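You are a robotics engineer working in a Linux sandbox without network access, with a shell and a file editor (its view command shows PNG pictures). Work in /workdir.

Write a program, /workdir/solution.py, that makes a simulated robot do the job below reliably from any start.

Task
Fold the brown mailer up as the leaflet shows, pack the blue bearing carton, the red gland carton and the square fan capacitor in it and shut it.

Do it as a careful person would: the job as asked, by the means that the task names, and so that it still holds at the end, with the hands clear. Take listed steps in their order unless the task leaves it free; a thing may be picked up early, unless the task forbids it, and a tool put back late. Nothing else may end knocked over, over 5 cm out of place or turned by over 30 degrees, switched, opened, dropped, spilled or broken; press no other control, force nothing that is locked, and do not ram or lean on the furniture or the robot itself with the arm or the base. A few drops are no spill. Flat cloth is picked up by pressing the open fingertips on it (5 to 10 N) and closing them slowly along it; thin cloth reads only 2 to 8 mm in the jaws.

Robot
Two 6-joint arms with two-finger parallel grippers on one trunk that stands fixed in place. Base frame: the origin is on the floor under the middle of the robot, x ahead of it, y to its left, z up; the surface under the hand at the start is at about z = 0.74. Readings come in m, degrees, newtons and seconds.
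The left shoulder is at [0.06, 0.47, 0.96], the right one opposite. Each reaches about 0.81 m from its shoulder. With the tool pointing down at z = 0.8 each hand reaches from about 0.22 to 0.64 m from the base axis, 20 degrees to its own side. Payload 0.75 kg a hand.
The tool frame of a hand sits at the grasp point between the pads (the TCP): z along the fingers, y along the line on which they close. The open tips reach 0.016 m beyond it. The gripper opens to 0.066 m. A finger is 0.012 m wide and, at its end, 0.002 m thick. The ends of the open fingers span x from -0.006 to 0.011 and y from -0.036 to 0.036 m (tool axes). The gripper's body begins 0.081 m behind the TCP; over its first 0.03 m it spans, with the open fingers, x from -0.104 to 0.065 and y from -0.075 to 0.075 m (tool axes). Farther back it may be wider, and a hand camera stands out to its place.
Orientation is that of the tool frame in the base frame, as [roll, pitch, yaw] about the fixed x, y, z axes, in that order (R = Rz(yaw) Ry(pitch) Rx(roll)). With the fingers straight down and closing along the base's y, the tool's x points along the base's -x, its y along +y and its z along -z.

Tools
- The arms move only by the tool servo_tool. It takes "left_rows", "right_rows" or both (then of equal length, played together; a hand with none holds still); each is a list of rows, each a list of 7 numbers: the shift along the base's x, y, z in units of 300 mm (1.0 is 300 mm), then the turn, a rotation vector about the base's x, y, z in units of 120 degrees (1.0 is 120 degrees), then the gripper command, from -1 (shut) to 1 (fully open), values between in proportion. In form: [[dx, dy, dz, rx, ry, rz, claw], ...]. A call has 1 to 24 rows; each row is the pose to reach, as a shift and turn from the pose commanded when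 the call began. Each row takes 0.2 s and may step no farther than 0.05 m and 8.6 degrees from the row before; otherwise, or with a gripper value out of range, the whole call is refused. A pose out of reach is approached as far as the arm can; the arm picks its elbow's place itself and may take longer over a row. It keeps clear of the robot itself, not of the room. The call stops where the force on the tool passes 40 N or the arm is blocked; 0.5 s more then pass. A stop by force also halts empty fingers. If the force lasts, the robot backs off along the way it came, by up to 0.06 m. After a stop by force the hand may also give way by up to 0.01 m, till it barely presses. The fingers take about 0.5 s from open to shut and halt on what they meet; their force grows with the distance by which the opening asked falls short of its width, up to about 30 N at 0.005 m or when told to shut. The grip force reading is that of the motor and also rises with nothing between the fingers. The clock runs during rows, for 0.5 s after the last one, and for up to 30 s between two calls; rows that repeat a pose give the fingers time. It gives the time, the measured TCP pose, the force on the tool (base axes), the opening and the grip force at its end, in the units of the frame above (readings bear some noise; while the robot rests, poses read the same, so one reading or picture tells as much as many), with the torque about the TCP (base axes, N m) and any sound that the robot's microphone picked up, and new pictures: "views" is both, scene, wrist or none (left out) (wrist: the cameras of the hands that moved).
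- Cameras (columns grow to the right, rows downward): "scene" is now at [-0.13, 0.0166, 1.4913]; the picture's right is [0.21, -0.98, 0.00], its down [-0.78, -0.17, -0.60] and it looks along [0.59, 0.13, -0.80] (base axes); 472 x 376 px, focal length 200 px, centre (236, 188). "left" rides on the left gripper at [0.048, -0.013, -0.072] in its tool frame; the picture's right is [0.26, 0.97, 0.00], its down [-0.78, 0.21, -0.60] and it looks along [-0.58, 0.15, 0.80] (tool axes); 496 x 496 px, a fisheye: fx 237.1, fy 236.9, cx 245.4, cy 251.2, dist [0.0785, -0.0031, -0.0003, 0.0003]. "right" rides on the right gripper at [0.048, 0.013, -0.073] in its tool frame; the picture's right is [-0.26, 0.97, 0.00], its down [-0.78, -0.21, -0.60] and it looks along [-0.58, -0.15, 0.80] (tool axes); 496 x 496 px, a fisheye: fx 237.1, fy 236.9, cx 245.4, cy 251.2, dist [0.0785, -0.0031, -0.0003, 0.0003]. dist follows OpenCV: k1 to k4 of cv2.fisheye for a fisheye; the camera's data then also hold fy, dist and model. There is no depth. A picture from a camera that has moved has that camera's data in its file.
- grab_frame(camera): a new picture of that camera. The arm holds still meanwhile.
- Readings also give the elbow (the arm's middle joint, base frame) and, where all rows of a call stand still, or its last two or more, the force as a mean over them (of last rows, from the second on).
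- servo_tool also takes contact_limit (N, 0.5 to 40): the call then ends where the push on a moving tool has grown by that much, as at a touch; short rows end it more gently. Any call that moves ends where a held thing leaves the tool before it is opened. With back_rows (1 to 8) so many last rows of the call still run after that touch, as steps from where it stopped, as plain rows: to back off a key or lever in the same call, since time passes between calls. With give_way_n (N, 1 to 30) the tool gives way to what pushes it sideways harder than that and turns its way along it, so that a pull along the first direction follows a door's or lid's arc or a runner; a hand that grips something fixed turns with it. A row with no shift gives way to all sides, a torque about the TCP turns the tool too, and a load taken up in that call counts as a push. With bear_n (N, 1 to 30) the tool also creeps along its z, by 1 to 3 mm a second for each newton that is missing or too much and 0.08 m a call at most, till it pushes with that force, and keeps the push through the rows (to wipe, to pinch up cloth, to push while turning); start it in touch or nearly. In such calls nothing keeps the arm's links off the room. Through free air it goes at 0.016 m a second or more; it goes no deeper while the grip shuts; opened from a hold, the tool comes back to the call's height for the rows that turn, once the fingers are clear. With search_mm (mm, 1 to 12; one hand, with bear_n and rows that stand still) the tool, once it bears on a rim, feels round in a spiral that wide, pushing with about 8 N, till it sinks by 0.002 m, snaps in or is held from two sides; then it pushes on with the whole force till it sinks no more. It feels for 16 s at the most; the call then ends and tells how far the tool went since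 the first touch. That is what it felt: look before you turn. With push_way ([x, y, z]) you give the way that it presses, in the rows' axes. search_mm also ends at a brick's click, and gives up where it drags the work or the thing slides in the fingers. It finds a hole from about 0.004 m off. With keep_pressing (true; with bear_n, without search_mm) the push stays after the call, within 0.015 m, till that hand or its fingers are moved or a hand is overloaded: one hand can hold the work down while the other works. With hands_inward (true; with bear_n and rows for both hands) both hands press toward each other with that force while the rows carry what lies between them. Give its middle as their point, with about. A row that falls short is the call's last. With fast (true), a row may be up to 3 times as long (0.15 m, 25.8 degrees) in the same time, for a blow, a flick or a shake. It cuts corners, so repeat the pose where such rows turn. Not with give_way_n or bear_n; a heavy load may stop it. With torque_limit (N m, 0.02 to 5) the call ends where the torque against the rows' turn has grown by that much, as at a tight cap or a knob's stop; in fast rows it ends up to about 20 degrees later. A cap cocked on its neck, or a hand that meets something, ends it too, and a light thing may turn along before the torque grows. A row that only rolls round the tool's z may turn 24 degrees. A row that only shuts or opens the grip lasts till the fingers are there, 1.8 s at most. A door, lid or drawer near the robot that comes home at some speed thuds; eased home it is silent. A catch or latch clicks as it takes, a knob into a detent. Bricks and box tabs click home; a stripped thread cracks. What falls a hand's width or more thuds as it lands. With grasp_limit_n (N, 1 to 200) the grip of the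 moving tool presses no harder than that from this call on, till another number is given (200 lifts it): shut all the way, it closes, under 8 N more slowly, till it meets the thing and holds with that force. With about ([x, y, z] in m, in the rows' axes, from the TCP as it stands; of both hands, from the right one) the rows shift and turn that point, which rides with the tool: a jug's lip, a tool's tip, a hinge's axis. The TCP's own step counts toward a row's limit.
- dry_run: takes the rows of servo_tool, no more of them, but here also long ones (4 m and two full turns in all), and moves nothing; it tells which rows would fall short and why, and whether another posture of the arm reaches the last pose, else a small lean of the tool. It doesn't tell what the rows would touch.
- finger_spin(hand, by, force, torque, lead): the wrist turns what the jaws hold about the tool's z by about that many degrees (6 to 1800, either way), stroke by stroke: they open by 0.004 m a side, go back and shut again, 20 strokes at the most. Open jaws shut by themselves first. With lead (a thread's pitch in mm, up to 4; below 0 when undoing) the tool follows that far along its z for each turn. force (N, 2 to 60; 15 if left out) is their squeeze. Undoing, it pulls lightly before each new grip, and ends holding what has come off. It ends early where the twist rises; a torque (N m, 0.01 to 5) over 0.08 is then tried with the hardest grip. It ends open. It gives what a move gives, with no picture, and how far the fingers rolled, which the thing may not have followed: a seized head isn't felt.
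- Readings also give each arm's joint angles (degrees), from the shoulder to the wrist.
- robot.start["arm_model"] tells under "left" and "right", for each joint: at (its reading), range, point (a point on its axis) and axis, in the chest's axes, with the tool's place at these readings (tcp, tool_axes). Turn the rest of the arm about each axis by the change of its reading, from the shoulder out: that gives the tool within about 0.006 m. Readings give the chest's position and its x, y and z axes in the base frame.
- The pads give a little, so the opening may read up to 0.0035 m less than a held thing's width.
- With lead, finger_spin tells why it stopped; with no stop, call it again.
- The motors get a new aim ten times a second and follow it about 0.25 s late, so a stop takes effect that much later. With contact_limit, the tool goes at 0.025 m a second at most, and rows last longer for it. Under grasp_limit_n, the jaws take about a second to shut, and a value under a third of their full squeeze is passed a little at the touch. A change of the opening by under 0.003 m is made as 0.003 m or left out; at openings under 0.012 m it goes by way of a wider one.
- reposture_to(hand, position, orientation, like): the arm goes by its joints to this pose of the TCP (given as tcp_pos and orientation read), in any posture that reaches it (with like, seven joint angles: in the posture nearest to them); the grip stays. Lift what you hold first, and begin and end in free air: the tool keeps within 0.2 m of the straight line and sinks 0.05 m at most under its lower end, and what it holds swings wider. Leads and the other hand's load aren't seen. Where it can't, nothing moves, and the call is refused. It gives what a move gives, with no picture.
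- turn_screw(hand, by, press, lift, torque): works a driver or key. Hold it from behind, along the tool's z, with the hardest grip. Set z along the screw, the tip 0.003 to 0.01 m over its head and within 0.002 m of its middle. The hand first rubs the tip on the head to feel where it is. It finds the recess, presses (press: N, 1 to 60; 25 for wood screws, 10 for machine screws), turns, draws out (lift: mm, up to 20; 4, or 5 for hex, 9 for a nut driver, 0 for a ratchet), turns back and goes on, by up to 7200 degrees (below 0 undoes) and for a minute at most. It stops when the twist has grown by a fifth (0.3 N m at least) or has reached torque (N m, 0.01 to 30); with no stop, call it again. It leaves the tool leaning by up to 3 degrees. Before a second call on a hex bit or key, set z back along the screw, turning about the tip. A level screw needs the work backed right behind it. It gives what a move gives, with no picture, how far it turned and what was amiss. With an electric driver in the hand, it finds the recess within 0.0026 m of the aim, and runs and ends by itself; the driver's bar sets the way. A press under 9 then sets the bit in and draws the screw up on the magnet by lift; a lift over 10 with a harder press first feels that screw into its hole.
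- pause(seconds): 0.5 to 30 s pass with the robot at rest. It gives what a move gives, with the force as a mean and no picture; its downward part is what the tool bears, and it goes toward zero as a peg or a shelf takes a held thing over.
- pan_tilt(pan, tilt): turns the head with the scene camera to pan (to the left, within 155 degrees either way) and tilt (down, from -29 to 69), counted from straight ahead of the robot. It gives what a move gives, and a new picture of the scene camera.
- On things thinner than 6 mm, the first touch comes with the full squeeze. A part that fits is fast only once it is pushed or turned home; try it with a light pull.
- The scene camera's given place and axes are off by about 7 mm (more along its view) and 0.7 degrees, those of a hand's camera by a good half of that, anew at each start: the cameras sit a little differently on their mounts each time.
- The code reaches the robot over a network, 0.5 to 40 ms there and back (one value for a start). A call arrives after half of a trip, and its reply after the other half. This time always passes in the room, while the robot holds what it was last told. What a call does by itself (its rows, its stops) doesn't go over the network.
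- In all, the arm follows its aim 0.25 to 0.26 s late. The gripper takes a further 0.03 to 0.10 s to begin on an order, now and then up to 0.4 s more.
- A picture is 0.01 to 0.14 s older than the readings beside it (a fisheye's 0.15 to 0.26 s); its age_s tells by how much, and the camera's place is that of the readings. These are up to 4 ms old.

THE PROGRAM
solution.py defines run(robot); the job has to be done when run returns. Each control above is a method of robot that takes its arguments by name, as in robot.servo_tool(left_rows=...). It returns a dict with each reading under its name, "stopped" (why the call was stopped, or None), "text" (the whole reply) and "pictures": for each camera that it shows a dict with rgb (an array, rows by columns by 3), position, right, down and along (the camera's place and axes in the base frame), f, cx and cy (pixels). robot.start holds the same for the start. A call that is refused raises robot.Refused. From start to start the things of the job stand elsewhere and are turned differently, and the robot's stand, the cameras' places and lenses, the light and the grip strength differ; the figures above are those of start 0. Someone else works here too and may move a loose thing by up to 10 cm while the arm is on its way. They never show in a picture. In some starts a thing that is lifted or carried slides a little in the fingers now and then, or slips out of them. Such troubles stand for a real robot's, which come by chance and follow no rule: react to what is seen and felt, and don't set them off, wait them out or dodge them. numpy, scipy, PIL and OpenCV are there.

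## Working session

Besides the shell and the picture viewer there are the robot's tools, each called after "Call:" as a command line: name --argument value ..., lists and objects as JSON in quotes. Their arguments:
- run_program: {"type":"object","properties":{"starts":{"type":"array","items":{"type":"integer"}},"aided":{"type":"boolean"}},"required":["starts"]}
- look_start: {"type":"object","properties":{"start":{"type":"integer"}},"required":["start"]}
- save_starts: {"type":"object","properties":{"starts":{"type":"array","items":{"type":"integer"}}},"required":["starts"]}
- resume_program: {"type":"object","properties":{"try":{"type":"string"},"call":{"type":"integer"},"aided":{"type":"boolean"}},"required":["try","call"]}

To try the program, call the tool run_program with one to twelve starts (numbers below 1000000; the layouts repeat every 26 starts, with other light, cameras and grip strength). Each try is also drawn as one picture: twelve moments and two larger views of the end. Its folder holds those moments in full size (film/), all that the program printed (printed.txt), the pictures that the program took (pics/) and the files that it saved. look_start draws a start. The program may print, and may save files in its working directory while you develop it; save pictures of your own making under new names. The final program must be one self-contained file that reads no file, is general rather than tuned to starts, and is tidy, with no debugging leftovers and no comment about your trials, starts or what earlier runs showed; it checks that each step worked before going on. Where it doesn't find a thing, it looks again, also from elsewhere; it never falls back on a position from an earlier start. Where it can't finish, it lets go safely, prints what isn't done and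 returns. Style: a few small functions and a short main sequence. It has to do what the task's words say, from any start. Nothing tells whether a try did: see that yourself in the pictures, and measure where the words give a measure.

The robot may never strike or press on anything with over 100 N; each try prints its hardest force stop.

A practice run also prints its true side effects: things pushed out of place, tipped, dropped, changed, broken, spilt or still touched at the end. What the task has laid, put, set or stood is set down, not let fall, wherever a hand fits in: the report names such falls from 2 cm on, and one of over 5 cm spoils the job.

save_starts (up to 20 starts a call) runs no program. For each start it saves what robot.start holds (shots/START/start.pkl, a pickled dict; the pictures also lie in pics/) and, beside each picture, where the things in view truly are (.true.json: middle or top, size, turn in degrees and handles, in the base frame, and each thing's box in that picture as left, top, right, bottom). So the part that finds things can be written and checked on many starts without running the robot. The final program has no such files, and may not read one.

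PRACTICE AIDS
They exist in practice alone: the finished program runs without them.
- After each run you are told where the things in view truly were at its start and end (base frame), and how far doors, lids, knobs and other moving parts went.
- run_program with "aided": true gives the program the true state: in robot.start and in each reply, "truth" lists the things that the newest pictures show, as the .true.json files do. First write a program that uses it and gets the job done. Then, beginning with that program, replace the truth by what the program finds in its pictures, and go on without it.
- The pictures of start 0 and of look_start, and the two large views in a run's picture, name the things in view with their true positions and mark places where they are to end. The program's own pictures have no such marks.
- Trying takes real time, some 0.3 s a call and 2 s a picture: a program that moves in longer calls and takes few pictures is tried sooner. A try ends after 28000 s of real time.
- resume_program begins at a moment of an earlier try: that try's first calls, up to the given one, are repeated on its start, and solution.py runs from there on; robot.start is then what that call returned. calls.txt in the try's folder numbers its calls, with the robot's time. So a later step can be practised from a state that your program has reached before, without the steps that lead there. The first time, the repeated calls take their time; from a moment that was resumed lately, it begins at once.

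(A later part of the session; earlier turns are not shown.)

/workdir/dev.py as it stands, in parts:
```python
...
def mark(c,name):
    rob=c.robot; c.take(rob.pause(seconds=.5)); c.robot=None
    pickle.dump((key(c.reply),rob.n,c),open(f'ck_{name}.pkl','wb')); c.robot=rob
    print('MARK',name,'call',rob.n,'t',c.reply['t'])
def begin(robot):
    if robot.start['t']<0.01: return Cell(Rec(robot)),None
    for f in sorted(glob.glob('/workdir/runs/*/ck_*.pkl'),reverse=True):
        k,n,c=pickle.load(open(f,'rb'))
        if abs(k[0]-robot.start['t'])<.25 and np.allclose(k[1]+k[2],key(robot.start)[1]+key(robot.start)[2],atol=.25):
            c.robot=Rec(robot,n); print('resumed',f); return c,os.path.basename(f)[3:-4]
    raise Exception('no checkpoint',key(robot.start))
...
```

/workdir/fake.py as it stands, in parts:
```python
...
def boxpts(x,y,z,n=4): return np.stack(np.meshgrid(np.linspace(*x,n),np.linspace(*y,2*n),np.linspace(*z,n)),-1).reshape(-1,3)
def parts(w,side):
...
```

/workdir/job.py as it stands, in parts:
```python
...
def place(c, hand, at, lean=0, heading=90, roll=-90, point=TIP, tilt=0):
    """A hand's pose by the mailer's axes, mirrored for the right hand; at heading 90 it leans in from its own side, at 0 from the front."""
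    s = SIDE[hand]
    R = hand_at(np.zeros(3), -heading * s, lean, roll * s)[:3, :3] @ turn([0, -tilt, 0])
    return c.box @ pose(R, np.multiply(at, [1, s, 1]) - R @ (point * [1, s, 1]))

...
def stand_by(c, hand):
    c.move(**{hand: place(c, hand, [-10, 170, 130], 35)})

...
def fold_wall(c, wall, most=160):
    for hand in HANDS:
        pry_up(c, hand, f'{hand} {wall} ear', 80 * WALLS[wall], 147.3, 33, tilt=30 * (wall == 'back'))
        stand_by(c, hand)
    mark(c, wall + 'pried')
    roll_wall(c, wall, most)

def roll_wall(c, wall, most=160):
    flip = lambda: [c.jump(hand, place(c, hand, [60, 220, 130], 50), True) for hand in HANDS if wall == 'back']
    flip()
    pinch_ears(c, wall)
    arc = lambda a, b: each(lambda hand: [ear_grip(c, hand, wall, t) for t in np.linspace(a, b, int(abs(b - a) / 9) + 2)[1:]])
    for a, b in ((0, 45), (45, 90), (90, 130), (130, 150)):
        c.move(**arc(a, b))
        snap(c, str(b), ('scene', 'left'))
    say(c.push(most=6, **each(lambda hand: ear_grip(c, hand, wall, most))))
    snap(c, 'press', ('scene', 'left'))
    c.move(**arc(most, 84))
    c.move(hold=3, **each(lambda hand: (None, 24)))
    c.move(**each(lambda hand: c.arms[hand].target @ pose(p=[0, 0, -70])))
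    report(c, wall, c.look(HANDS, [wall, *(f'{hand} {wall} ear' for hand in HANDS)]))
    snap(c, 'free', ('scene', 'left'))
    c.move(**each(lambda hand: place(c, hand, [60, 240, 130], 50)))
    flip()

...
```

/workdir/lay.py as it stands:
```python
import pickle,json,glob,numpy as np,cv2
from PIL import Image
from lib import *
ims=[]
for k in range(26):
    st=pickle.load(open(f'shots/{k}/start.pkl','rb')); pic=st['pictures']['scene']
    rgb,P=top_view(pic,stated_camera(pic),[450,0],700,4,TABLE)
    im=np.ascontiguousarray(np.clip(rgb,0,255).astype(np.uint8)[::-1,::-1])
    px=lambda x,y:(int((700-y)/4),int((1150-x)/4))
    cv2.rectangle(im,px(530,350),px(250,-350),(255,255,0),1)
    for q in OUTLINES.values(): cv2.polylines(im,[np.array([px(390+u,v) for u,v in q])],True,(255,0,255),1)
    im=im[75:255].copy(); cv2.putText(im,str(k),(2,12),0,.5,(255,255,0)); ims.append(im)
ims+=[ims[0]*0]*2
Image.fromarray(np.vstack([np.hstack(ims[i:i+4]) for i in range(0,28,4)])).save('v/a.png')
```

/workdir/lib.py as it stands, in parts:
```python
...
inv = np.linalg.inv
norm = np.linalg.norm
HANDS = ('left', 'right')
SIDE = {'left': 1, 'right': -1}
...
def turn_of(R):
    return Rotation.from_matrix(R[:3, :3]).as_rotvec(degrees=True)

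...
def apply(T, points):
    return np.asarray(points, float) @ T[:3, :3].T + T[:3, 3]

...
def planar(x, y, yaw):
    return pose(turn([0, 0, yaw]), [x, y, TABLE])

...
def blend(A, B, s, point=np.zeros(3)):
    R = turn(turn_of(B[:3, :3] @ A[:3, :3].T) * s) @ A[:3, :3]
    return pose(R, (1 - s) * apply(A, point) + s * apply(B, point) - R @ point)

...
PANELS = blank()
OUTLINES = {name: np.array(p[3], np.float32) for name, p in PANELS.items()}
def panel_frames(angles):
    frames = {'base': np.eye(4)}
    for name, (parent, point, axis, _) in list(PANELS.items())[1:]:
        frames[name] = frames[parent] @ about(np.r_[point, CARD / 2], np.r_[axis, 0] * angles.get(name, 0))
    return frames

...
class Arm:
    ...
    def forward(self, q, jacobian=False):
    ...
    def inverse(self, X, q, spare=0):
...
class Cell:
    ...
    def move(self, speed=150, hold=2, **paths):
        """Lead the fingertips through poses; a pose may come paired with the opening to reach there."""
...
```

View /workdir/v/a.png

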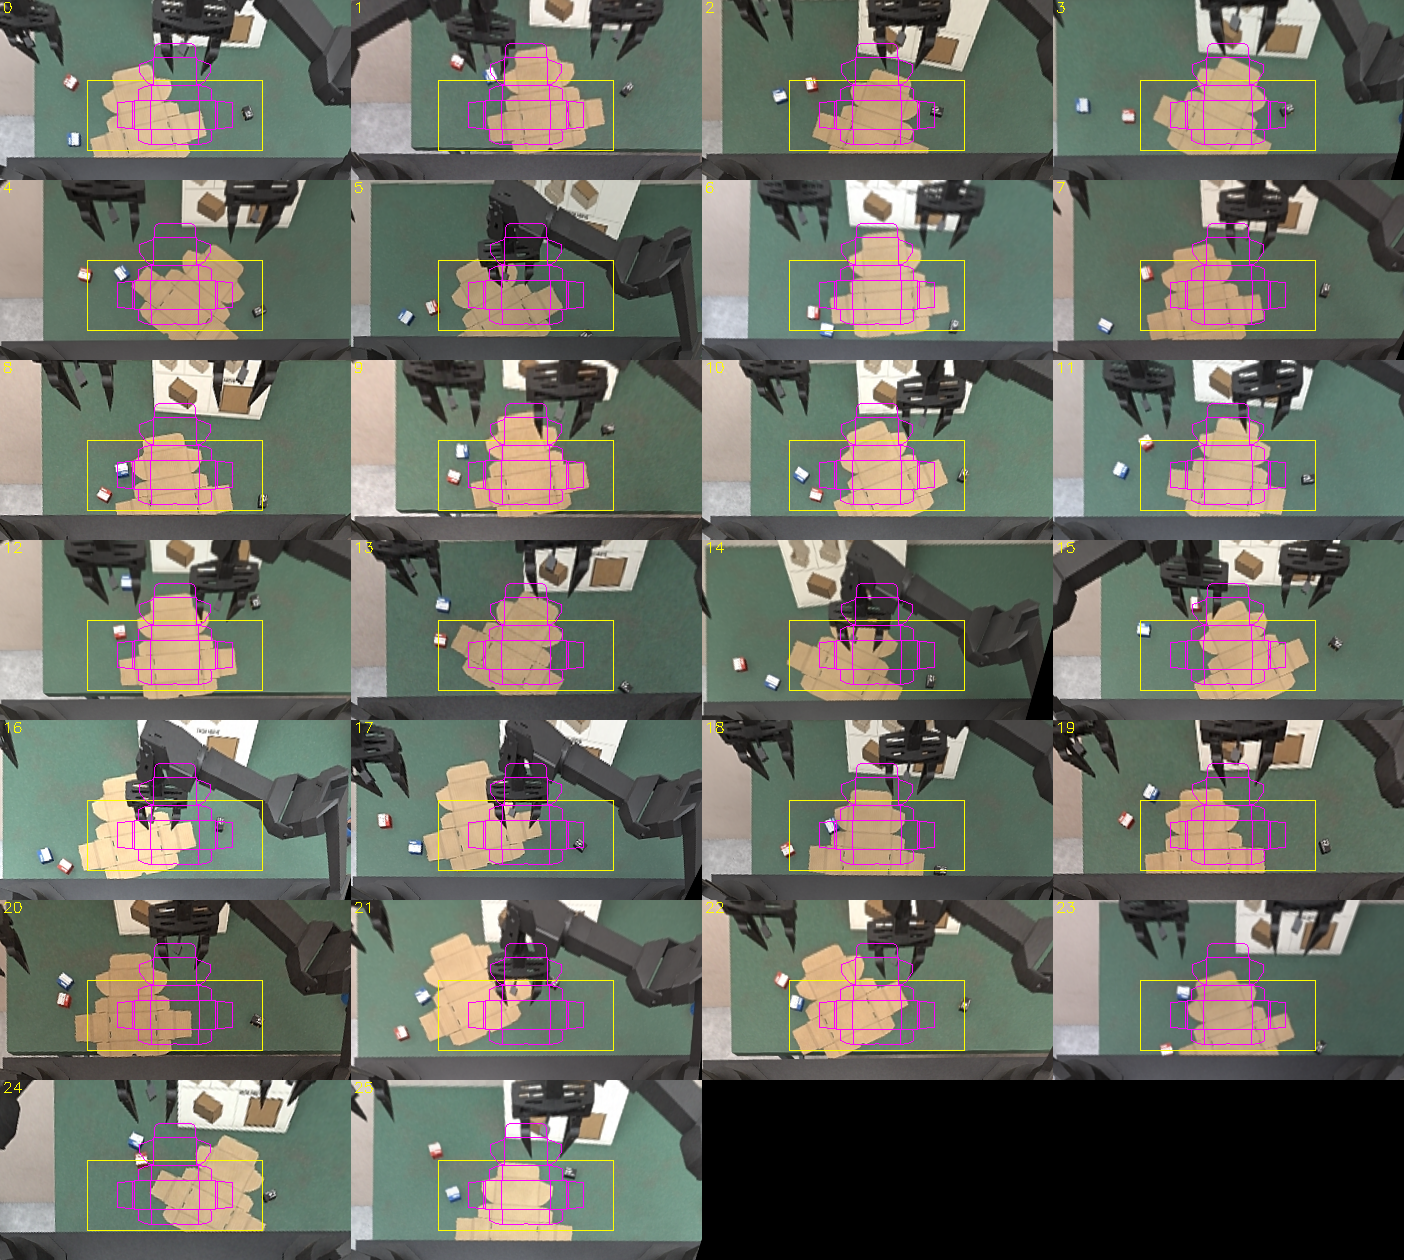

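```bash
cd /workdir
cat > explore.py <<'E'
"""clearance search for hand orientations"""
import pickle,glob,numpy as np,cv2
from job import *
from fake import parts
from scipy.spatial import cKDTree
from scipy.ndimage import distance_transform_edt
DT={}
for n,q in OUTLINES.items():
    m=np.ones((800,800),np.uint8); cv2.fillPoly(m,[np.round((q+400)[:,::-1]*16).astype(np.int32)],0,shift=4); DT[n]=distance_transform_edt(m)
def dense(w,side):
    P=parts(w,side); out={}
    from fake import boxpts
    P['rail']=boxpts((-38,30),(-76,76),(-103,-72),12); P['d405']=np.vstack([boxpts((-113,-60),(-22,22),(-135,-94),7),boxpts((-60,-38),(-22,22),(-115,-95))]); P['fish']=boxpts((30,66),(-13*side-18,-13*side+18),(-92,-70),6)
    return P
_c={}
def clear(angles,X,w,side,skip=6,ignore=(),others=None):
    """X in the box frame; min gap and what"""
    k=(round(w),side)
    if k not in _c:
        P=dense(w,side); _c[k]=(np.vstack(list(P.values())),np.concatenate([[n]*len(p) for n,p in P.items()]))
    P,lab=_c[k]; m=P[:,2]<=16-skip; P=apply(X,P[m]); lab=lab[m]; F=panel_frames(angles); best=(99,'')
    nf=lab!='finger'
    d=P[nf,2]; i=d.argmin()
    if d[i]<best[0]: best=(d[i],lab[nf][i]+'/table')
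    for n in PANELS:
        sel=nf if n in ignore or (angles.get(n,0)==0 and abs(F[n][2,2]-1)<1e-6) else slice(None)
        Q=apply(inv(F[n]),P[sel]); ij=np.clip(np.round(Q[:,:2]+400).astype(int),0,799)
        d=np.hypot(DT[n][ij[:,0],ij[:,1]],np.maximum(abs(Q[:,2]-1.5)-1.5,0)); i=d.argmin()
        if d[i]<best[0]: best=(d[i],lab[sel][i]+'/'+n)
    if others is not None:
        d=others.query(P)[0]; i=d.argmin()
        if d[i]<best[0]: best=(d[i],lab[i]+'/hand')
    return round(float(best[0])),str(best[1])
def load(name='slid'):
    c=pickle.load(open(sorted(glob.glob(f'runs/*/ck_{name}.pkl'))[-1],'rb'))[2]; c.box=planar(390,0,0); return c
def joints(c,hand,X,seed=None):
    a=c.arms[hand]
    if seed is None:
        q=a.inverse(place(c,hand,[0,100,100],20),np.array([30.*-a.side*-1*0+a.q[0],30,100,40*np.sign(a.q[3]),50,0]))
        A=a.forward(q)
        for s in (.25,.5,.75): q=a.inverse(blend(A,X,s),q)
        seed=q
    q=a.inverse(X,seed); return q,norm((a.forward(q)-X)[:3,3])+norm(turn_of(a.forward(q)@inv(X)))
def cloud(c,hand,X,w): return cKDTree(apply(inv(c.box)@X,np.vstack(list(dense(w,SIDE[hand]).values()))))
E
cat > solution.py <<E
import sys; sys.path.insert(0,'/workdir')
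from job import *
def run(robot):
    c,at=begin(robot)
    for h in HANDS: c.move(**{h:place(c,h,[-70,200,130],35)})
    fold_wall(c,'front')
    mark(c,'walls')
E
sed -i "s/c.move(\*\*{hand: place(c, hand, \[-10, 170, 130\], 35)})/c.move(**{hand: place(c, hand, [-60, 190, 130], 35)})/; s/c.move(\*\*each(lambda hand: place(c, hand, \[60, 240, 130\], 50)))/c.move(**each(lambda hand: place(c, hand, [60 * WALLS[wall], 240, 130], 50)))/" job.py
python3 fake.py back -v
```

```text
MARK frontpried 16
  pinch_ears:90 {'l dq': 16}
  pinch_ears:94 {'l finger/left front ear': 7, 'r finger/right front ear': 7}
  pinch_ears:96 {'l finger/left front ear': 6, 'r finger/right front ear': 6}
  pinch_ears:97 {'l finger/left front ear': 1, 'r finger/right front ear': 1}
  roll_wall:113 {'l finger/left front ear': 0, 'r finger/right front ear': 0}
  roll_wall:113 {'l finger/left front ear': 0, 'r finger/right front ear': 0}
  roll_wall:113 {'l finger/left front ear': 0, 'r finger/right front ear': 0}
  roll_wall:113 {'l finger/left front ear': 0, 'r finger/right front ear': 0}
  roll_wall:115 {'l finger/left front ear': 0, 'r finger/right front ear': 0}
  roll_wall:117 {'l finger/left front ear': 0, 'r finger/right front ear': 0}
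MARK walls 35
```

```bash
cd /workdir && ls
```

```text
__pycache__
c1.npy
c1.pkl
cal1.py
carve.py
dev.py
err1.py
err2.py
err3.py
err4.py
err5.py
explore.py
fake.py
fing.py
job.py
job_old.py
kin.py
lay.py
lib.py
log.pkl
model.py
mont.py
pics
rect.py
runs
shots
show.py
solution.py
start0
t1.py
t2.py
t3.py
t4.py
tmpl.py
v
```

```bash
cd /workdir && cat lib.py
```

```text
import numpy as np
import cv2
from scipy.optimize import least_squares
from scipy.spatial.transform import Rotation

inv = np.linalg.inv
norm = np.linalg.norm
HANDS = ('left', 'right')
SIDE = {'left': 1, 'right': -1}
TABLE = 740.0
CARD = 3.0
CARD_COLOUR = np.array([210., 178, 138])

# ---------------------------------------------------------------- rigid motions (mm, degrees)

def turn(vector):
    return cv2.Rodrigues(np.radians(np.asarray(vector, float)))[0]

def turn_of(R):
    return Rotation.from_matrix(R[:3, :3]).as_rotvec(degrees=True)

def pose(R=np.eye(3), p=(0, 0, 0)):
    T = np.eye(4)
    T[:3, :3], T[:3, 3] = R, p
    return T

def nudge(x):
    return pose(turn(x[:3]), x[3:])

def about(point, vector):
    R = turn(vector)
    return pose(R, point - R @ point)

def apply(T, points):
    return np.asarray(points, float) @ T[:3, :3].T + T[:3, 3]

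def unit(v):
    v = np.asarray(v, float)
    return v / (norm(v, axis=-1, keepdims=True) + 1e-12)

def planar(x, y, yaw):
    return pose(turn([0, 0, yaw]), [x, y, TABLE])

def yaw_of(T):
    return np.degrees(np.arctan2(T[1, 0], T[0, 0]))

def blend(A, B, s, point=np.zeros(3)):
    R = turn(turn_of(B[:3, :3] @ A[:3, :3].T) * s) @ A[:3, :3]
    return pose(R, (1 - s) * apply(A, point) + s * apply(B, point) - R @ point)

# ---------------------------------------------------------------- cameras

def project(pic, P):
    if 'dist' not in pic:
        return P[..., :2] / np.maximum(P[..., 2:], 1) * pic['f'] + [pic['cx'], pic['cy']]
    r = np.hypot(P[..., 0], P[..., 1]) + 1e-9
    t = np.arctan2(r, P[..., 2])
    bent = t * np.polyval([*pic['dist'][::-1], 1], t * t)
    return P[..., :2] * (bent / r)[..., None] * [pic['f'], pic['fy']] + [pic['cx'], pic['cy']]

def stated_camera(pic):
    R = Rotation.from_matrix(np.array([pic['right'], pic['down'], pic['along']]).T).as_matrix()
    return pose(R, np.array(pic['position']) * 1000)

def sample(image, px):
    px = px.astype(np.float32)
    return cv2.remap(image, px[..., 0], px[..., 1], cv2.INTER_LINEAR)

def edge_normals(pic, T, P, tangent, outward):
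    at = project(pic, apply(T, P))
    n = unit(project(pic, apply(T, P + tangent)) - at)[:, ::-1] * [1, -1]
    return at, n * np.sign(((project(pic, apply(T, P + outward)) - at) * n).sum(1))[:, None]

def find_steps(image, at, n, reach, gate=None):
    """Where the image falls most steeply along each normal: the places and the heights of the steps."""
    o = np.arange(-reach - 1.5, reach + 1.51, .25)
    line = at[:, None] + o[:, None] * n[:, None]
    s = sample(image, line)
    fall = s[:, :-8] - s[:, 8:]
    if gate is not None:
        fall = fall * gate(line[:, :-8], line[:, 8:])
    i, k = fall[:, 2:-2].argmax(1) + 2, np.arange(len(at))
    a, b, c = fall[k, i - 2], fall[k, i], fall[k, i + 2]
    off = o[i + 4] + np.clip(.25 * (a - c) / (a - 2 * b + c - 1e-6), -.5, .5)
    return at + off[:, None] * n, np.where(abs(off) < reach - .1, b, 0)

# ---------------------------------------------------------------- the mailer

def both_v(half):
    return half + [(u, -v) for u, v in half[::-1]]

def both_u(half):
    return half + [(-u, v) for u, v in half[::-1]]

def blank():
    """Each panel: parent, a point of its crease, the crease's axis, outline (u to the lid, v to the left)."""
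    ear = [(59.5, 95), (59.5, 143), (64, 147.3), (101.5, 147.3), (115.5, 123), (118, 95)]
    wing = [(122.5, 87), (123.5, 97), (128, 107), (139.5, 120), (153, 131), (169, 141), (204, 141), (223, 87)]
    panels = {
        'base': (None, None, None, both_v([(56.5, 98.2), (-56.5, 98.2)])),
        'back': ('base', (56.5, 0), (0, -1), both_v([(56.5, 95), (119.5, 95)])),
        'front': ('base', (-56.5, 0), (0, 1), both_v([(-56.5, 95), (-119.5, 95), (-119.5, 10), (-112.5, 7)])),
        'lid': ('back', (119.5, 0), (0, -1), both_v([(119.5, 87.3), (229.5, 87.3)])),
        'tuck': ('lid', (229.5, 0), (0, -1), both_v([(229.5, 82.7), (268, 82.8), (277, 79.8), (283.3, 73), (286.3, 62)]))}
    for hand, s in SIDE.items():
        for name, parent, v, outline in (
                ('back ear', 'back', 95, ear), ('front ear', 'front', 95, [(-u, v) for u, v in ear]),
                ('wing', 'lid', 87, wing), ('outer', 'base', 98.2, both_u([(58, 98.2), (58, 161.3)])),
                ('top', hand + ' outer', 161.3, both_u([(54.2, 161.3), (54, 168.2)])),
                ('inner', hand + ' top', 168.2, both_u([(54, 168.2), (50.7, 229.7)]))):
            panels[hand + ' ' + name] = (parent, (0, s * v), (s, 0), [(u, s * v) for u, v in outline])
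    return panels

PANELS = blank()
OUTLINES = {name: np.array(p[3], np.float32) for name, p in PANELS.items()}

def panel_frames(angles):
    frames = {'base': np.eye(4)}
    for name, (parent, point, axis, _) in list(PANELS.items())[1:]:
        frames[name] = frames[parent] @ about(np.r_[point, CARD / 2], np.r_[axis, 0] * angles.get(name, 0))
    return frames

def within(outline, p):
    return cv2.pointPolygonTest(outline, (float(p[0]), float(p[1])), False) >= 0

def rim(name, step=4):
    """Points along a panel's outline with their outward normals."""
    q, out = OUTLINES[name], []
    for a, b in zip(q, np.roll(q, -1, 0)):
        n, count = unit([b[1] - a[1], a[0] - b[0]]), int(norm(b - a) / step)
        n *= -1 if within(q, (a + b) / 2 + n * .3) else 1
        out += [[*(a + (b - a) * (k + .5) / count), CARD, *n, 0] for k in range(count)]
    return np.array(out)

FLAT_RIM = np.array([r for name in PANELS for r in rim(name)
                     if not any(within(q, r[:2] + r[3:5] * d) for q in OUTLINES.values() for d in (1, 3, 6))])

def card_shade(rgb):
    """+1 where a picture shows card, -1 where it shows the green top or anything pale, 0 where it can't tell."""
    rgb = cv2.GaussianBlur(rgb, (0, 0), .8)
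    r, g, b = np.log(rgb + 4).transpose(2, 0, 1)
    card = np.clip((r - b - .2) / .08, 0, 1) * (r - g < .4)
    return card - (1 - card) * np.maximum(np.clip((g - r - .04) / .05, 0, 1), rgb.min(2) > 140)

def top_view(pic, camera, centre, size, step, z=TABLE + CARD):
    g = np.arange(-size, size + step / 2, step)
    X, Y = np.meshgrid(centre[0] + g, centre[1] + g, indexing='ij')
    P = np.stack([X, Y, np.full_like(X, z)], -1)
    return sample(pic['rgb'].astype(np.float32), project(pic, apply(inv(camera), P))), P

def search_flat(pic, camera, centre, size, yaws, step=4.):
    """The flat blank's place on the table by its outline against the green top."""
    rgb, P = top_view(pic, camera, centre, size + 320, step)
    tan = card_shade(rgb)
    half, best = int(320 / step), (-np.inf,)
    for yaw in yaws:
        shape = np.zeros((2 * half + 1,) * 2, np.float32)
        for q in OUTLINES.values():
            px = (q @ turn([0, 0, yaw])[:2, :2].T / step + half)[:, ::-1]
            cv2.fillPoly(shape, [np.round(px * 16).astype(np.int32)], 1, shift=4)
        shape -= cv2.GaussianBlur(shape, (0, 0), 20 / step)
        score = cv2.matchTemplate(tan.astype(np.float32), shape, cv2.TM_CCORR) / abs(shape).sum()
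        i, j = np.unravel_index(score.argmax(), score.shape)
        if score[i, j] > best[0]:
            best = score[i, j], planar(*P[i + half, j + half, :2], yaw)
    return best[1], best[0]

def fit_flat(pic, T, reaches=(12, 6, 3, 2), spread=(4, 20)):
    """The flat blank in the camera's frame, from a guess T; with the fit's information matrix and its points."""
    rgb, guess = pic['rgb'].astype(np.float32), T
    red = cv2.GaussianBlur(rgb[..., 0] - .5 * rgb[..., 1], (0, 0), .6)
    lit = cv2.erode((cv2.GaussianBlur(rgb.max(2), (0, 0), 1) > 66).astype(np.float32), np.ones((3, 3)))
    N = FLAT_RIM[:, 3:]
    for reach in reaches:
        P = FLAT_RIM[:, :3].copy()
        P[((inv(T)[:3, 3] - P) * N).sum(1) > 0, 2] = 0
        at, n = edge_normals(pic, T, P, np.cross(N, [0, 0, 1]), N)
        seen, height = find_steps(red, at, n, reach)
        ok = (height > 12) & (sample(lit, (seen + n * 3)[None])[0] > .9)
        def misfit(x):
            U = nudge(x) @ T
            off = U @ inv(guess)
            return np.r_[((project(pic, apply(U, P[ok])) - seen[ok]) * n[ok]).sum(1),
                         turn_of(off) / spread[0] * .3, off[:3, 3] / spread[1] * .3]
        fit = least_squares(misfit, np.zeros(6), loss='cauchy', f_scale=max(.4, reach / 5), diff_step=None)
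        T = nudge(fit.x) @ T
    return T, fit.jac.T @ fit.jac, int((abs(fit.fun[:-6]) < .6).sum())

RIMS = {name: rim(name, 3) for name in PANELS}

def cover(pic, T, frames):
    """The pixels that the mailer covers, with its base at T in the camera's frame."""
    mask = np.zeros(pic['rgb'].shape[:2], np.float32)
    for name, points in RIMS.items():
        for z in (0, CARD):
            P = apply(T @ frames[name], points[:, :3] * [1, 1, z / CARD])
            P = P[P[:, 2] > .2 * norm(P, axis=1)]
            if len(P) > 2:
                cv2.fillPoly(mask, [np.round(project(pic, P) * 16).astype(np.int32)], 1, shift=4)
    return mask

def outline_matches(pic, T, frames, reach):
    """Points of each panel on the mailer's outline, and where the picture shows that outline."""
    rgb, mask, out = pic['rgb'].astype(np.float32), cover(pic, T, frames), {}
    red = cv2.GaussianBlur(rgb[..., 0] - .5 * rgb[..., 1], (0, 0), .6)
    lit = cv2.erode((cv2.GaussianBlur(rgb.max(2), (0, 0), 1) > 60).astype(np.float32), np.ones((3, 3)))
    for name, points in RIMS.items():
        U, P, N = T @ frames[name], points[:, :3].copy(), points[:, 3:]
        eye = inv(U)[:3, 3]
        P[(((eye - P) * N).sum(1) > 0) == (eye[2] > 0), 2] = 0
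        at, n = edge_normals(pic, U, P, np.cross(N, [0, 0, 1]), N)
        seen, height = find_steps(red, at, n, reach)
        free = sample(mask, at[:, None] + n[:, None] * np.array([2, 3.5, 5])[:, None]).max(1) == 0
        ok = free & (height > 12) & (sample(lit, (seen + n * 3)[None])[0] > .9) & (apply(U, P)[:, 2] > 10)
        out[name] = P[ok], seen[ok], n[ok]
    return out

def fit_mailer(views, box, angles, free, reaches=(12, 6, 3, 2), doubt=10):
    """The mailer's place on the table and the angles of the creases named in `free`, from its outline in the views."""
    def state(x):
        return box @ nudge([0, 0, x[2], x[0], x[1], 0]), {**angles, **{name: angles.get(name, 0) + a for name, a in zip(free, x[3:])}}
    def bases(x):
        return [nudge(np.r_[slip, 0, 0, 0]) @ inv(camera) @ state(x)[0] for (_, camera), slip in zip(views, x[3 + len(free):].reshape(-1, 3))]
    def misfit(x):
        frames = panel_frames(state(x)[1])
        return np.concatenate([((project(pic, apply(T @ frames[name], P)) - seen) * n).sum(1) for (pic, _), T, found in zip(views, bases(x), matches)
                               for name, (P, seen, n) in found.items() if len(P)] + [np.zeros(0)])
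    spread = np.r_[doubt, doubt, doubt / 2, np.full(len(free), 15), np.full(3 * len(views), .04)]
    x = np.zeros(len(spread))
    for reach in reaches:
        matches = [outline_matches(pic, T, panel_frames(state(x)[1]), reach) for (pic, _), T in zip(views, bases(x))]
        scale = max(.5, reach / 4)
        x = least_squares(lambda x: np.r_[np.arctan(misfit(x) / scale) * scale, x / spread * .5], x, x_scale=spread, max_nfev=8).x
    return *state(x), int((abs(misfit(x)) < 1).sum())

def search_angle(views, box, angles, name, choices):
    """The angle of one crease at which the mailer best covers the card that the views show."""
    shades = [card_shade(pic['rgb'].astype(np.float32)) for pic, _ in views]
    scores = [sum((cover(pic, inv(camera) @ box, panel_frames({**angles, name: a})) * shade).sum() for (pic, camera), shade in zip(views, shades)) for a in choices]
    return choices[int(np.argmax(scores))]

# ---------------------------------------------------------------- the arms

TIP = np.array([3., 0, 16])
OPEN = 66.
DEAD_BAND = np.array([.2, 1.1, .45, .25, .25, .25])
STIFFNESS = np.array([1.5, 4.6, 6, .3, 1.2, .3])
JOINTS = [0, 1, 3, 4, 5, 6]

def finger_edges(width):
    """Points on the outline of both fingers as the hand's camera sees it, with tangents and outward ways."""
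    out = []
    for s in (1, -1):
        a, b, inner, heel, outer, core = (np.array([x, s * (y + width / 2), z]) for x, y, z in (
            (8, 0, 16), (-1.8, 0, 16), (-23.5, 6, -44.5), (8, 2.1, 16), (16.2, 19.6, -24.5), (2, 4, 0)))
        for p, q, steps in ((a, b, np.linspace(.25, .75, 5)), (b, inner, np.linspace(.08, .9, 14)), (heel, outer, np.linspace(.08, .8, 14))):
            out += [[p + t * (q - p), unit(q - p), (p + t * (q - p) - core) * .1] for t in steps]
    return np.array(out).transpose(1, 0, 2)

class Arm:
    load = borne = np.zeros(3)
    contact = TIP

    def __init__(self, name, start):
        self.name, self.side = name, SIDE[name]
        model, chest = start['arm_model'][name], np.array(start['chest position'])
        self.zero, self.limits = np.array(model['at'])[JOINTS], np.array(model['range'])[JOINTS]
        self.points, self.axes = (np.array(model['point'])[JOINTS] + chest) * 1000, unit(np.array(model['axis'])[JOINTS])
        self.tool = pose(Rotation.from_matrix(np.array(model['tool_axes']).T).as_matrix(), (model['tcp'] + chest) * 1000)
        self.offsets, self.bias, self.grip = np.zeros(6), np.array([0, -1., 0, 0, 0, 0]), OPEN
        self.read(start)
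        self.mount = inv(self.reading) @ stated_camera(start['pictures'][name])
        self.mount[:3, 3] = 48.3, -12.8 * self.side, -73
        self.command, self.aim, self.trail = self.reading, self.q, np.zeros(6)

    def forward(self, q, jacobian=False):
        T, points, axes = np.eye(4), [], []
        for point, axis, angle in zip(self.points, self.axes, q - self.zero):
            points.append(apply(T, point))
            axes.append(T[:3, :3] @ axis)
            T = T @ about(point, axis * angle)
        T = T @ self.tool
        if jacobian:
            return T, np.vstack([np.transpose(axes), np.radians(np.cross(axes, T[:3, 3] - points).T)])
        return T

    def inverse(self, X, q, spare=0):
        weights = np.array([3, 3, 3, 1, 1, 1])
        for _ in range(25):
            T, J = self.forward(q, True)
            e, J = np.r_[turn_of(X[:3, :3] @ T[:3, :3].T), X[:3, 3] - T[:3, 3]] * weights, J * weights[:, None]
            if abs(e).max() < .01:
                break
            step = np.linalg.solve(J.T @ J + .01 * np.eye(6), J.T @ e)
            q = q + step * min(1, 15 / abs(step).max())
            q[:5] = np.clip(q[:5], *self.limits[:5].T)
        return np.r_[q[:5], np.clip(q[5], *self.limits[5] + [spare, -spare])]

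    def read(self, reply):
        R = Rotation.from_euler('xyz', reply[self.name + '_orientation'], degrees=True).as_matrix()
        self.reading = pose(R, np.array(reply[self.name + '_tcp_pos']) * 1000)
        self.q = self.inverse(self.reading, np.array(reply[self.name + '_joint angles'])[JOINTS])
        self.width = reply[self.name + '_width'] * 1000

    @property
    def pose(self):
        return self.forward(self.q + self.offsets)

    @property
    def target(self):
        return self.forward(self.aim + self.offsets)

    def fit_mount(self, shots):
        """Find how the camera sits on the hand from the fingers' outline in its pictures."""
        x = np.zeros(6)
        for reach in (16, 8, 4, 2):
            found = []
            for pic, width in shots:
                green = cv2.GaussianBlur(pic['rgb'][..., 1].astype(np.float32), (0, 0), .6)
                P, tangent, outward = finger_edges(width)
                at, n = edge_normals(pic, inv(self.mount @ nudge(x)), P, tangent, outward)
                seen, height = find_steps(-green, at, n, reach, lambda a, b: sample(green, a) < 85)
                found.append((pic, P[height > 15], seen[height > 15], n[height > 15]))
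            def misfit(x):
                T = inv(self.mount @ nudge(x))
                return np.concatenate([((project(pic, apply(T, P)) - seen) * n).sum(1) for pic, P, seen, n in found] + [x / [1, 1, 1, 6, 6, 12]])
            x = least_squares(misfit, x, loss='cauchy', f_scale=max(.4, reach / 5)).x
        self.mount = self.mount @ nudge(x)
        return x

def tool(at, along, across, point=TIP):
    """The hand's pose with its `point` at `at`, the fingers pointing `along` and closing `across`."""
    z = unit(along)
    y = unit(across - z * (z @ across))
    R = np.array([np.cross(y, z), y, z]).T
    return pose(R, at - R @ point)

def hand_at(at, yaw, lean=0, roll=0, point=TIP):
    """Fingers down, leaning by `lean` toward the heading `yaw`, and rolled about themselves."""
    R = turn([0, 0, yaw]) @ turn([0, -lean, 0]) @ np.diag([-1., 1, -1]) @ turn([0, 0, roll])
    return pose(R, at - R @ point)

class Cell:
    squeeze = 200

    def __init__(self, robot):
        self.robot, self.reply = robot, robot.start
        self.arms = {name: Arm(name, robot.start) for name in HANDS}
        self.box, self.scene_fix, self.views, self.angles = None, np.eye(4), [], {}
        self.balance = {name: np.ones(3) for name in ('scene', *HANDS)}

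    def take(self, reply):
        self.reply = reply
        for arm in self.arms.values():
            arm.read(reply)

    def jump(self, name, X, flip=False):
        """Go to a pose by the joints, if asked with the wrist turned over."""
        arm = self.arms[name]
        q = arm.inverse(X, arm.q + arm.offsets)
        if flip:
            q = np.r_[q[:3], q[3] % 360 - 180, -q[4], q[5] % 360 - 180]
        arm.aim = arm.inverse(X, q) - arm.offsets
        arm.command = arm.forward(arm.aim + arm.bias)
        self.take(self.robot.reposture_to(hand=name, position=list(arm.command[:3, 3] / 1000),
                  orientation=list(Rotation.from_matrix(arm.command[:3, :3]).as_euler('xyz', degrees=True)), like=list(np.insert(arm.aim, 2, 0))))

    def move(self, speed=150, hold=2, **paths):
        """Lead the fingertips through poses; a pose may come paired with the opening to reach there."""
        paths = {name: [p if isinstance(p, tuple) else (p, None) for p in (path if isinstance(path, list) else [path])] for name, path in paths.items()}
        last = {name: (self.arms[name].target, self.arms[name].grip) for name in paths}
        steps = {name: [] for name in paths}
        for k in range(max(map(len, paths.values()))):
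            legs = {}
            for name, path in paths.items():
                X, grip = path[min(k, len(path) - 1)]
                legs[name] = last[name], (last[name][0] if X is None else X, last[name][1] if grip is None else grip)
                last[name] = legs[name][1]
            count = int(max(max(norm(apply(A, TIP) - apply(B, TIP)) / speed / .2, norm(turn_of(B @ inv(A))) / 5.5, abs(g - h) / 25) for (A, g), (B, h) in legs.values()) + .999) or 1
            for name, ((A, g), (B, h)) in legs.items():
                steps[name] += [(blend(A, B, s, TIP), g + s * (h - g)) for s in np.arange(1, count + 1) / count]
        return self.play({name: self.commands(self.arms[name], s, hold) for name, s in steps.items()})

    def commands(self, arm, steps, hold):
        """Poses to command so that the joints, which trail by their friction, pass through the steps."""
        out = []
        for X, grip in steps + steps[-1:] * hold:
            q = arm.inverse(X, arm.aim + arm.offsets, 8) - arm.offsets
            arm.trail = np.clip(arm.trail + (q - arm.aim) * 10, -1, 1)
            arm.aim, arm.grip = q, grip
            arm.borne = arm.borne + np.clip(arm.load - arm.borne, -3, 3)
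            T, J = arm.forward(q, True)
            strain = (J[:3].T @ np.cross(T[:3, :3] @ arm.contact, arm.borne) + np.degrees(J[3:]).T @ arm.borne) / 1000 / STIFFNESS
            out.append((arm.forward(q + arm.trail * DEAD_BAND + arm.bias + strain), grip))
        return out

    def subdivide(self, commands):
        out = {name: [(self.arms[name].command, None)] for name in commands}
        for row in zip(*commands.values()):
            legs = [(poses, poses[-1][0], X, grip) for poses, (X, grip) in zip(out.values(), row)]
            count = int(max(max(norm((B - A)[:3, 3]) / 48, norm(turn_of(B @ inv(A))) / 8.3) for _, A, B, _ in legs)) + 1
            for poses, A, B, grip in legs:
                poses += [(blend(A, B, (k + 1) / count), grip) for k in range(count)]
        return {name: poses[1:] for name, poses in out.items()}

    def play(self, commands):
        commands = self.subdivide(commands)
        while commands:
            rows = {}
            for name, todo in commands.items():
                arm = self.arms[name]
                rows[name + '_rows'] = [[*(X[:3, 3] - arm.command[:3, 3]) / 300, *turn_of(X @ inv(arm.command)) / 120, float(np.clip(grip / OPEN * 2 - 1, -1, 1))] for X, grip in todo[:24]]
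            self.take(self.robot.servo_tool(**rows, grasp_limit_n=self.squeeze))
            odd = [l[:170] for l in self.reply['text'].split('\n') if 'reach' in l or 'stopped' in l or 'sound' in l or 'hear' in l]
            if odd:
                print('   !!', self.reply['t'], odd)
            if self.reply['stopped'] or 'out of reach' in self.reply['text']:
                for name in commands:
                    arm = self.arms[name]
                    arm.command = arm.reading if self.reply['stopped'] else arm.forward(arm.q + arm.bias + arm.trail * DEAD_BAND)
                    arm.aim = arm.q
                return False
            for name, todo in commands.items():
                self.arms[name].command = todo[:24][-1][0]
            commands = {name: todo[24:] for name, todo in commands.items() if todo[24:]}
        return True

    def go(self, speed=150, within=1.5, **paths):
        """Move through free air, and make up for what the soft joints fall short."""
        done = self.move(speed, **paths)
        goals = {name: self.arms[name].target for name in paths}
        for _ in range(3):
            for name in goals if done else ():
                arm = self.arms[name]
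                if hasattr(self, 'lags'):
                    self.lags.append((name, arm.aim, arm.q, arm.trail, arm.bias))
                arm.bias = arm.bias + np.clip(arm.aim - arm.q, -1, 1) * .8 * (abs(arm.trail) > .9)
            goals = {name: X for name, X in goals.items() if norm(apply(X, TIP) - apply(self.arms[name].pose, TIP)) > within}
            if not done or not goals:
                break
            for name in goals:
                self.arms[name].aim = self.arms[name].q
            done = self.move(**goals)
        return done

    def push(self, speed=40, most=10, within=1, **goals):
        """Move against a spring, aiming beyond the goals by what the hands fall short."""
        extra = {name: np.zeros(3) for name in goals}
        for _ in range(4):
            self.move(speed, **{name: pose(p=extra[name]) @ X for name, X in goals.items()})
            short = {name: apply(X, TIP) - apply(self.arms[name].pose, TIP) for name, X in goals.items()}
            if max(map(norm, short.values())) < within:
                break
            extra = {name: np.clip(extra[name] + short[name] * .8, -most, most) for name in goals}
        return short

    def grab(self, name):
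        pic = self.robot.grab_frame(camera=name)['pictures'][name]
        return {**pic, 'rgb': (pic['rgb'] * self.balance[name]).astype(np.float32)}

    def rebalance(self, name, pic, T):
        """Take the colour cast out of a camera's later pictures, by the colour that the flat blank has in this one."""
        card = (cv2.erode(cover(pic, T, panel_frames({})), np.ones((5, 5))) > 0) & (card_shade(pic['rgb']) > .5)
        self.balance[name] = self.balance[name] * CARD_COLOUR / np.median(pic['rgb'][card], 0)

    def camera(self, name, pic):
        if name == 'scene':
            return stated_camera(pic) @ self.scene_fix
        return self.arms[name].pose @ self.arms[name].mount

    def look(self, cameras, free=(), search={}):
        """Take pictures and bring the mailer's place, and the creases named, up to date."""
        views = [(pic, self.camera(name, pic)) for name in cameras for pic in [self.grab(name)]]
        for name, choices in search.items():
            self.box = fit_mailer(views, self.box, self.angles, [])[0]
            self.angles[name] = search_angle(views, self.box, self.angles, name, choices)
        self.box, self.angles, count = fit_mailer(views, self.box, self.angles, [*free, *search])
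        self.seen = views
        return count

    def survey(self, stations):
        """Look at the flat blank from several stations and fit the joints' zero errors to what is seen."""
        for k, (at, yaw, lean, roll) in enumerate(stations):
            self.go(within=30, **{name: hand_at([at[0] + self.box[0, 3], s * at[1] + self.box[1, 3], TABLE + at[2]], s * yaw, lean, s * roll) for name, s in SIDE.items()})
            pics = {name: self.grab(name) for name in HANDS}
            for name, pic in pics.items():
                arm = self.arms[name]
                if not any(v[0] == name for v in self.views):
                    print('mount', arm.fit_mount([(pic, arm.width)]))
                camera = self.camera(name, pic)
                guess, score = search_flat(pic, camera, self.box[:2, 3], 40, yaw_of(self.box) + np.arange(-10, 11, 2))
                T, information, count = fit_flat(pic, inv(camera) @ guess)
                print(name, round(score, 2), count)
                if count > 70:
                    if not any(v[0] == name for v in self.views):
                        self.rebalance(name, pic, T)
                    self.views.append((name, arm.q, T, information))
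        self.adjust()

    def adjust(self):
        start = np.r_[self.arms['left'].offsets, self.arms['right'].offsets, self.box[:2, 3], yaw_of(self.box)]
        slack = np.diag(np.square([.12, .12, .12, .6, .6, .6]))
        def misfit(x):
            out = [x[:12] / np.tile([1, 1, 1, 2, 2, 4], 2)]
            for name, q, T, information in self.views:
                arm = self.arms[name]
                off = inv(arm.forward(q + (x[:6] if name == 'left' else x[6:12])) @ arm.mount) @ planar(*x[12:]) @ inv(T)
                out.append(np.linalg.cholesky(inv(inv(information) * .3 + slack)).T @ np.r_[turn_of(off), off[:3, 3]])
            return np.concatenate(out)
        fit = least_squares(misfit, start, loss='soft_l1', f_scale=2)
        x = fit.x
        self.arms['left'].offsets, self.arms['right'].offsets, self.box = x[:6], x[6:12], planar(*x[12:])
        print('adjust', x, np.std(fit.fun[12:]))
```

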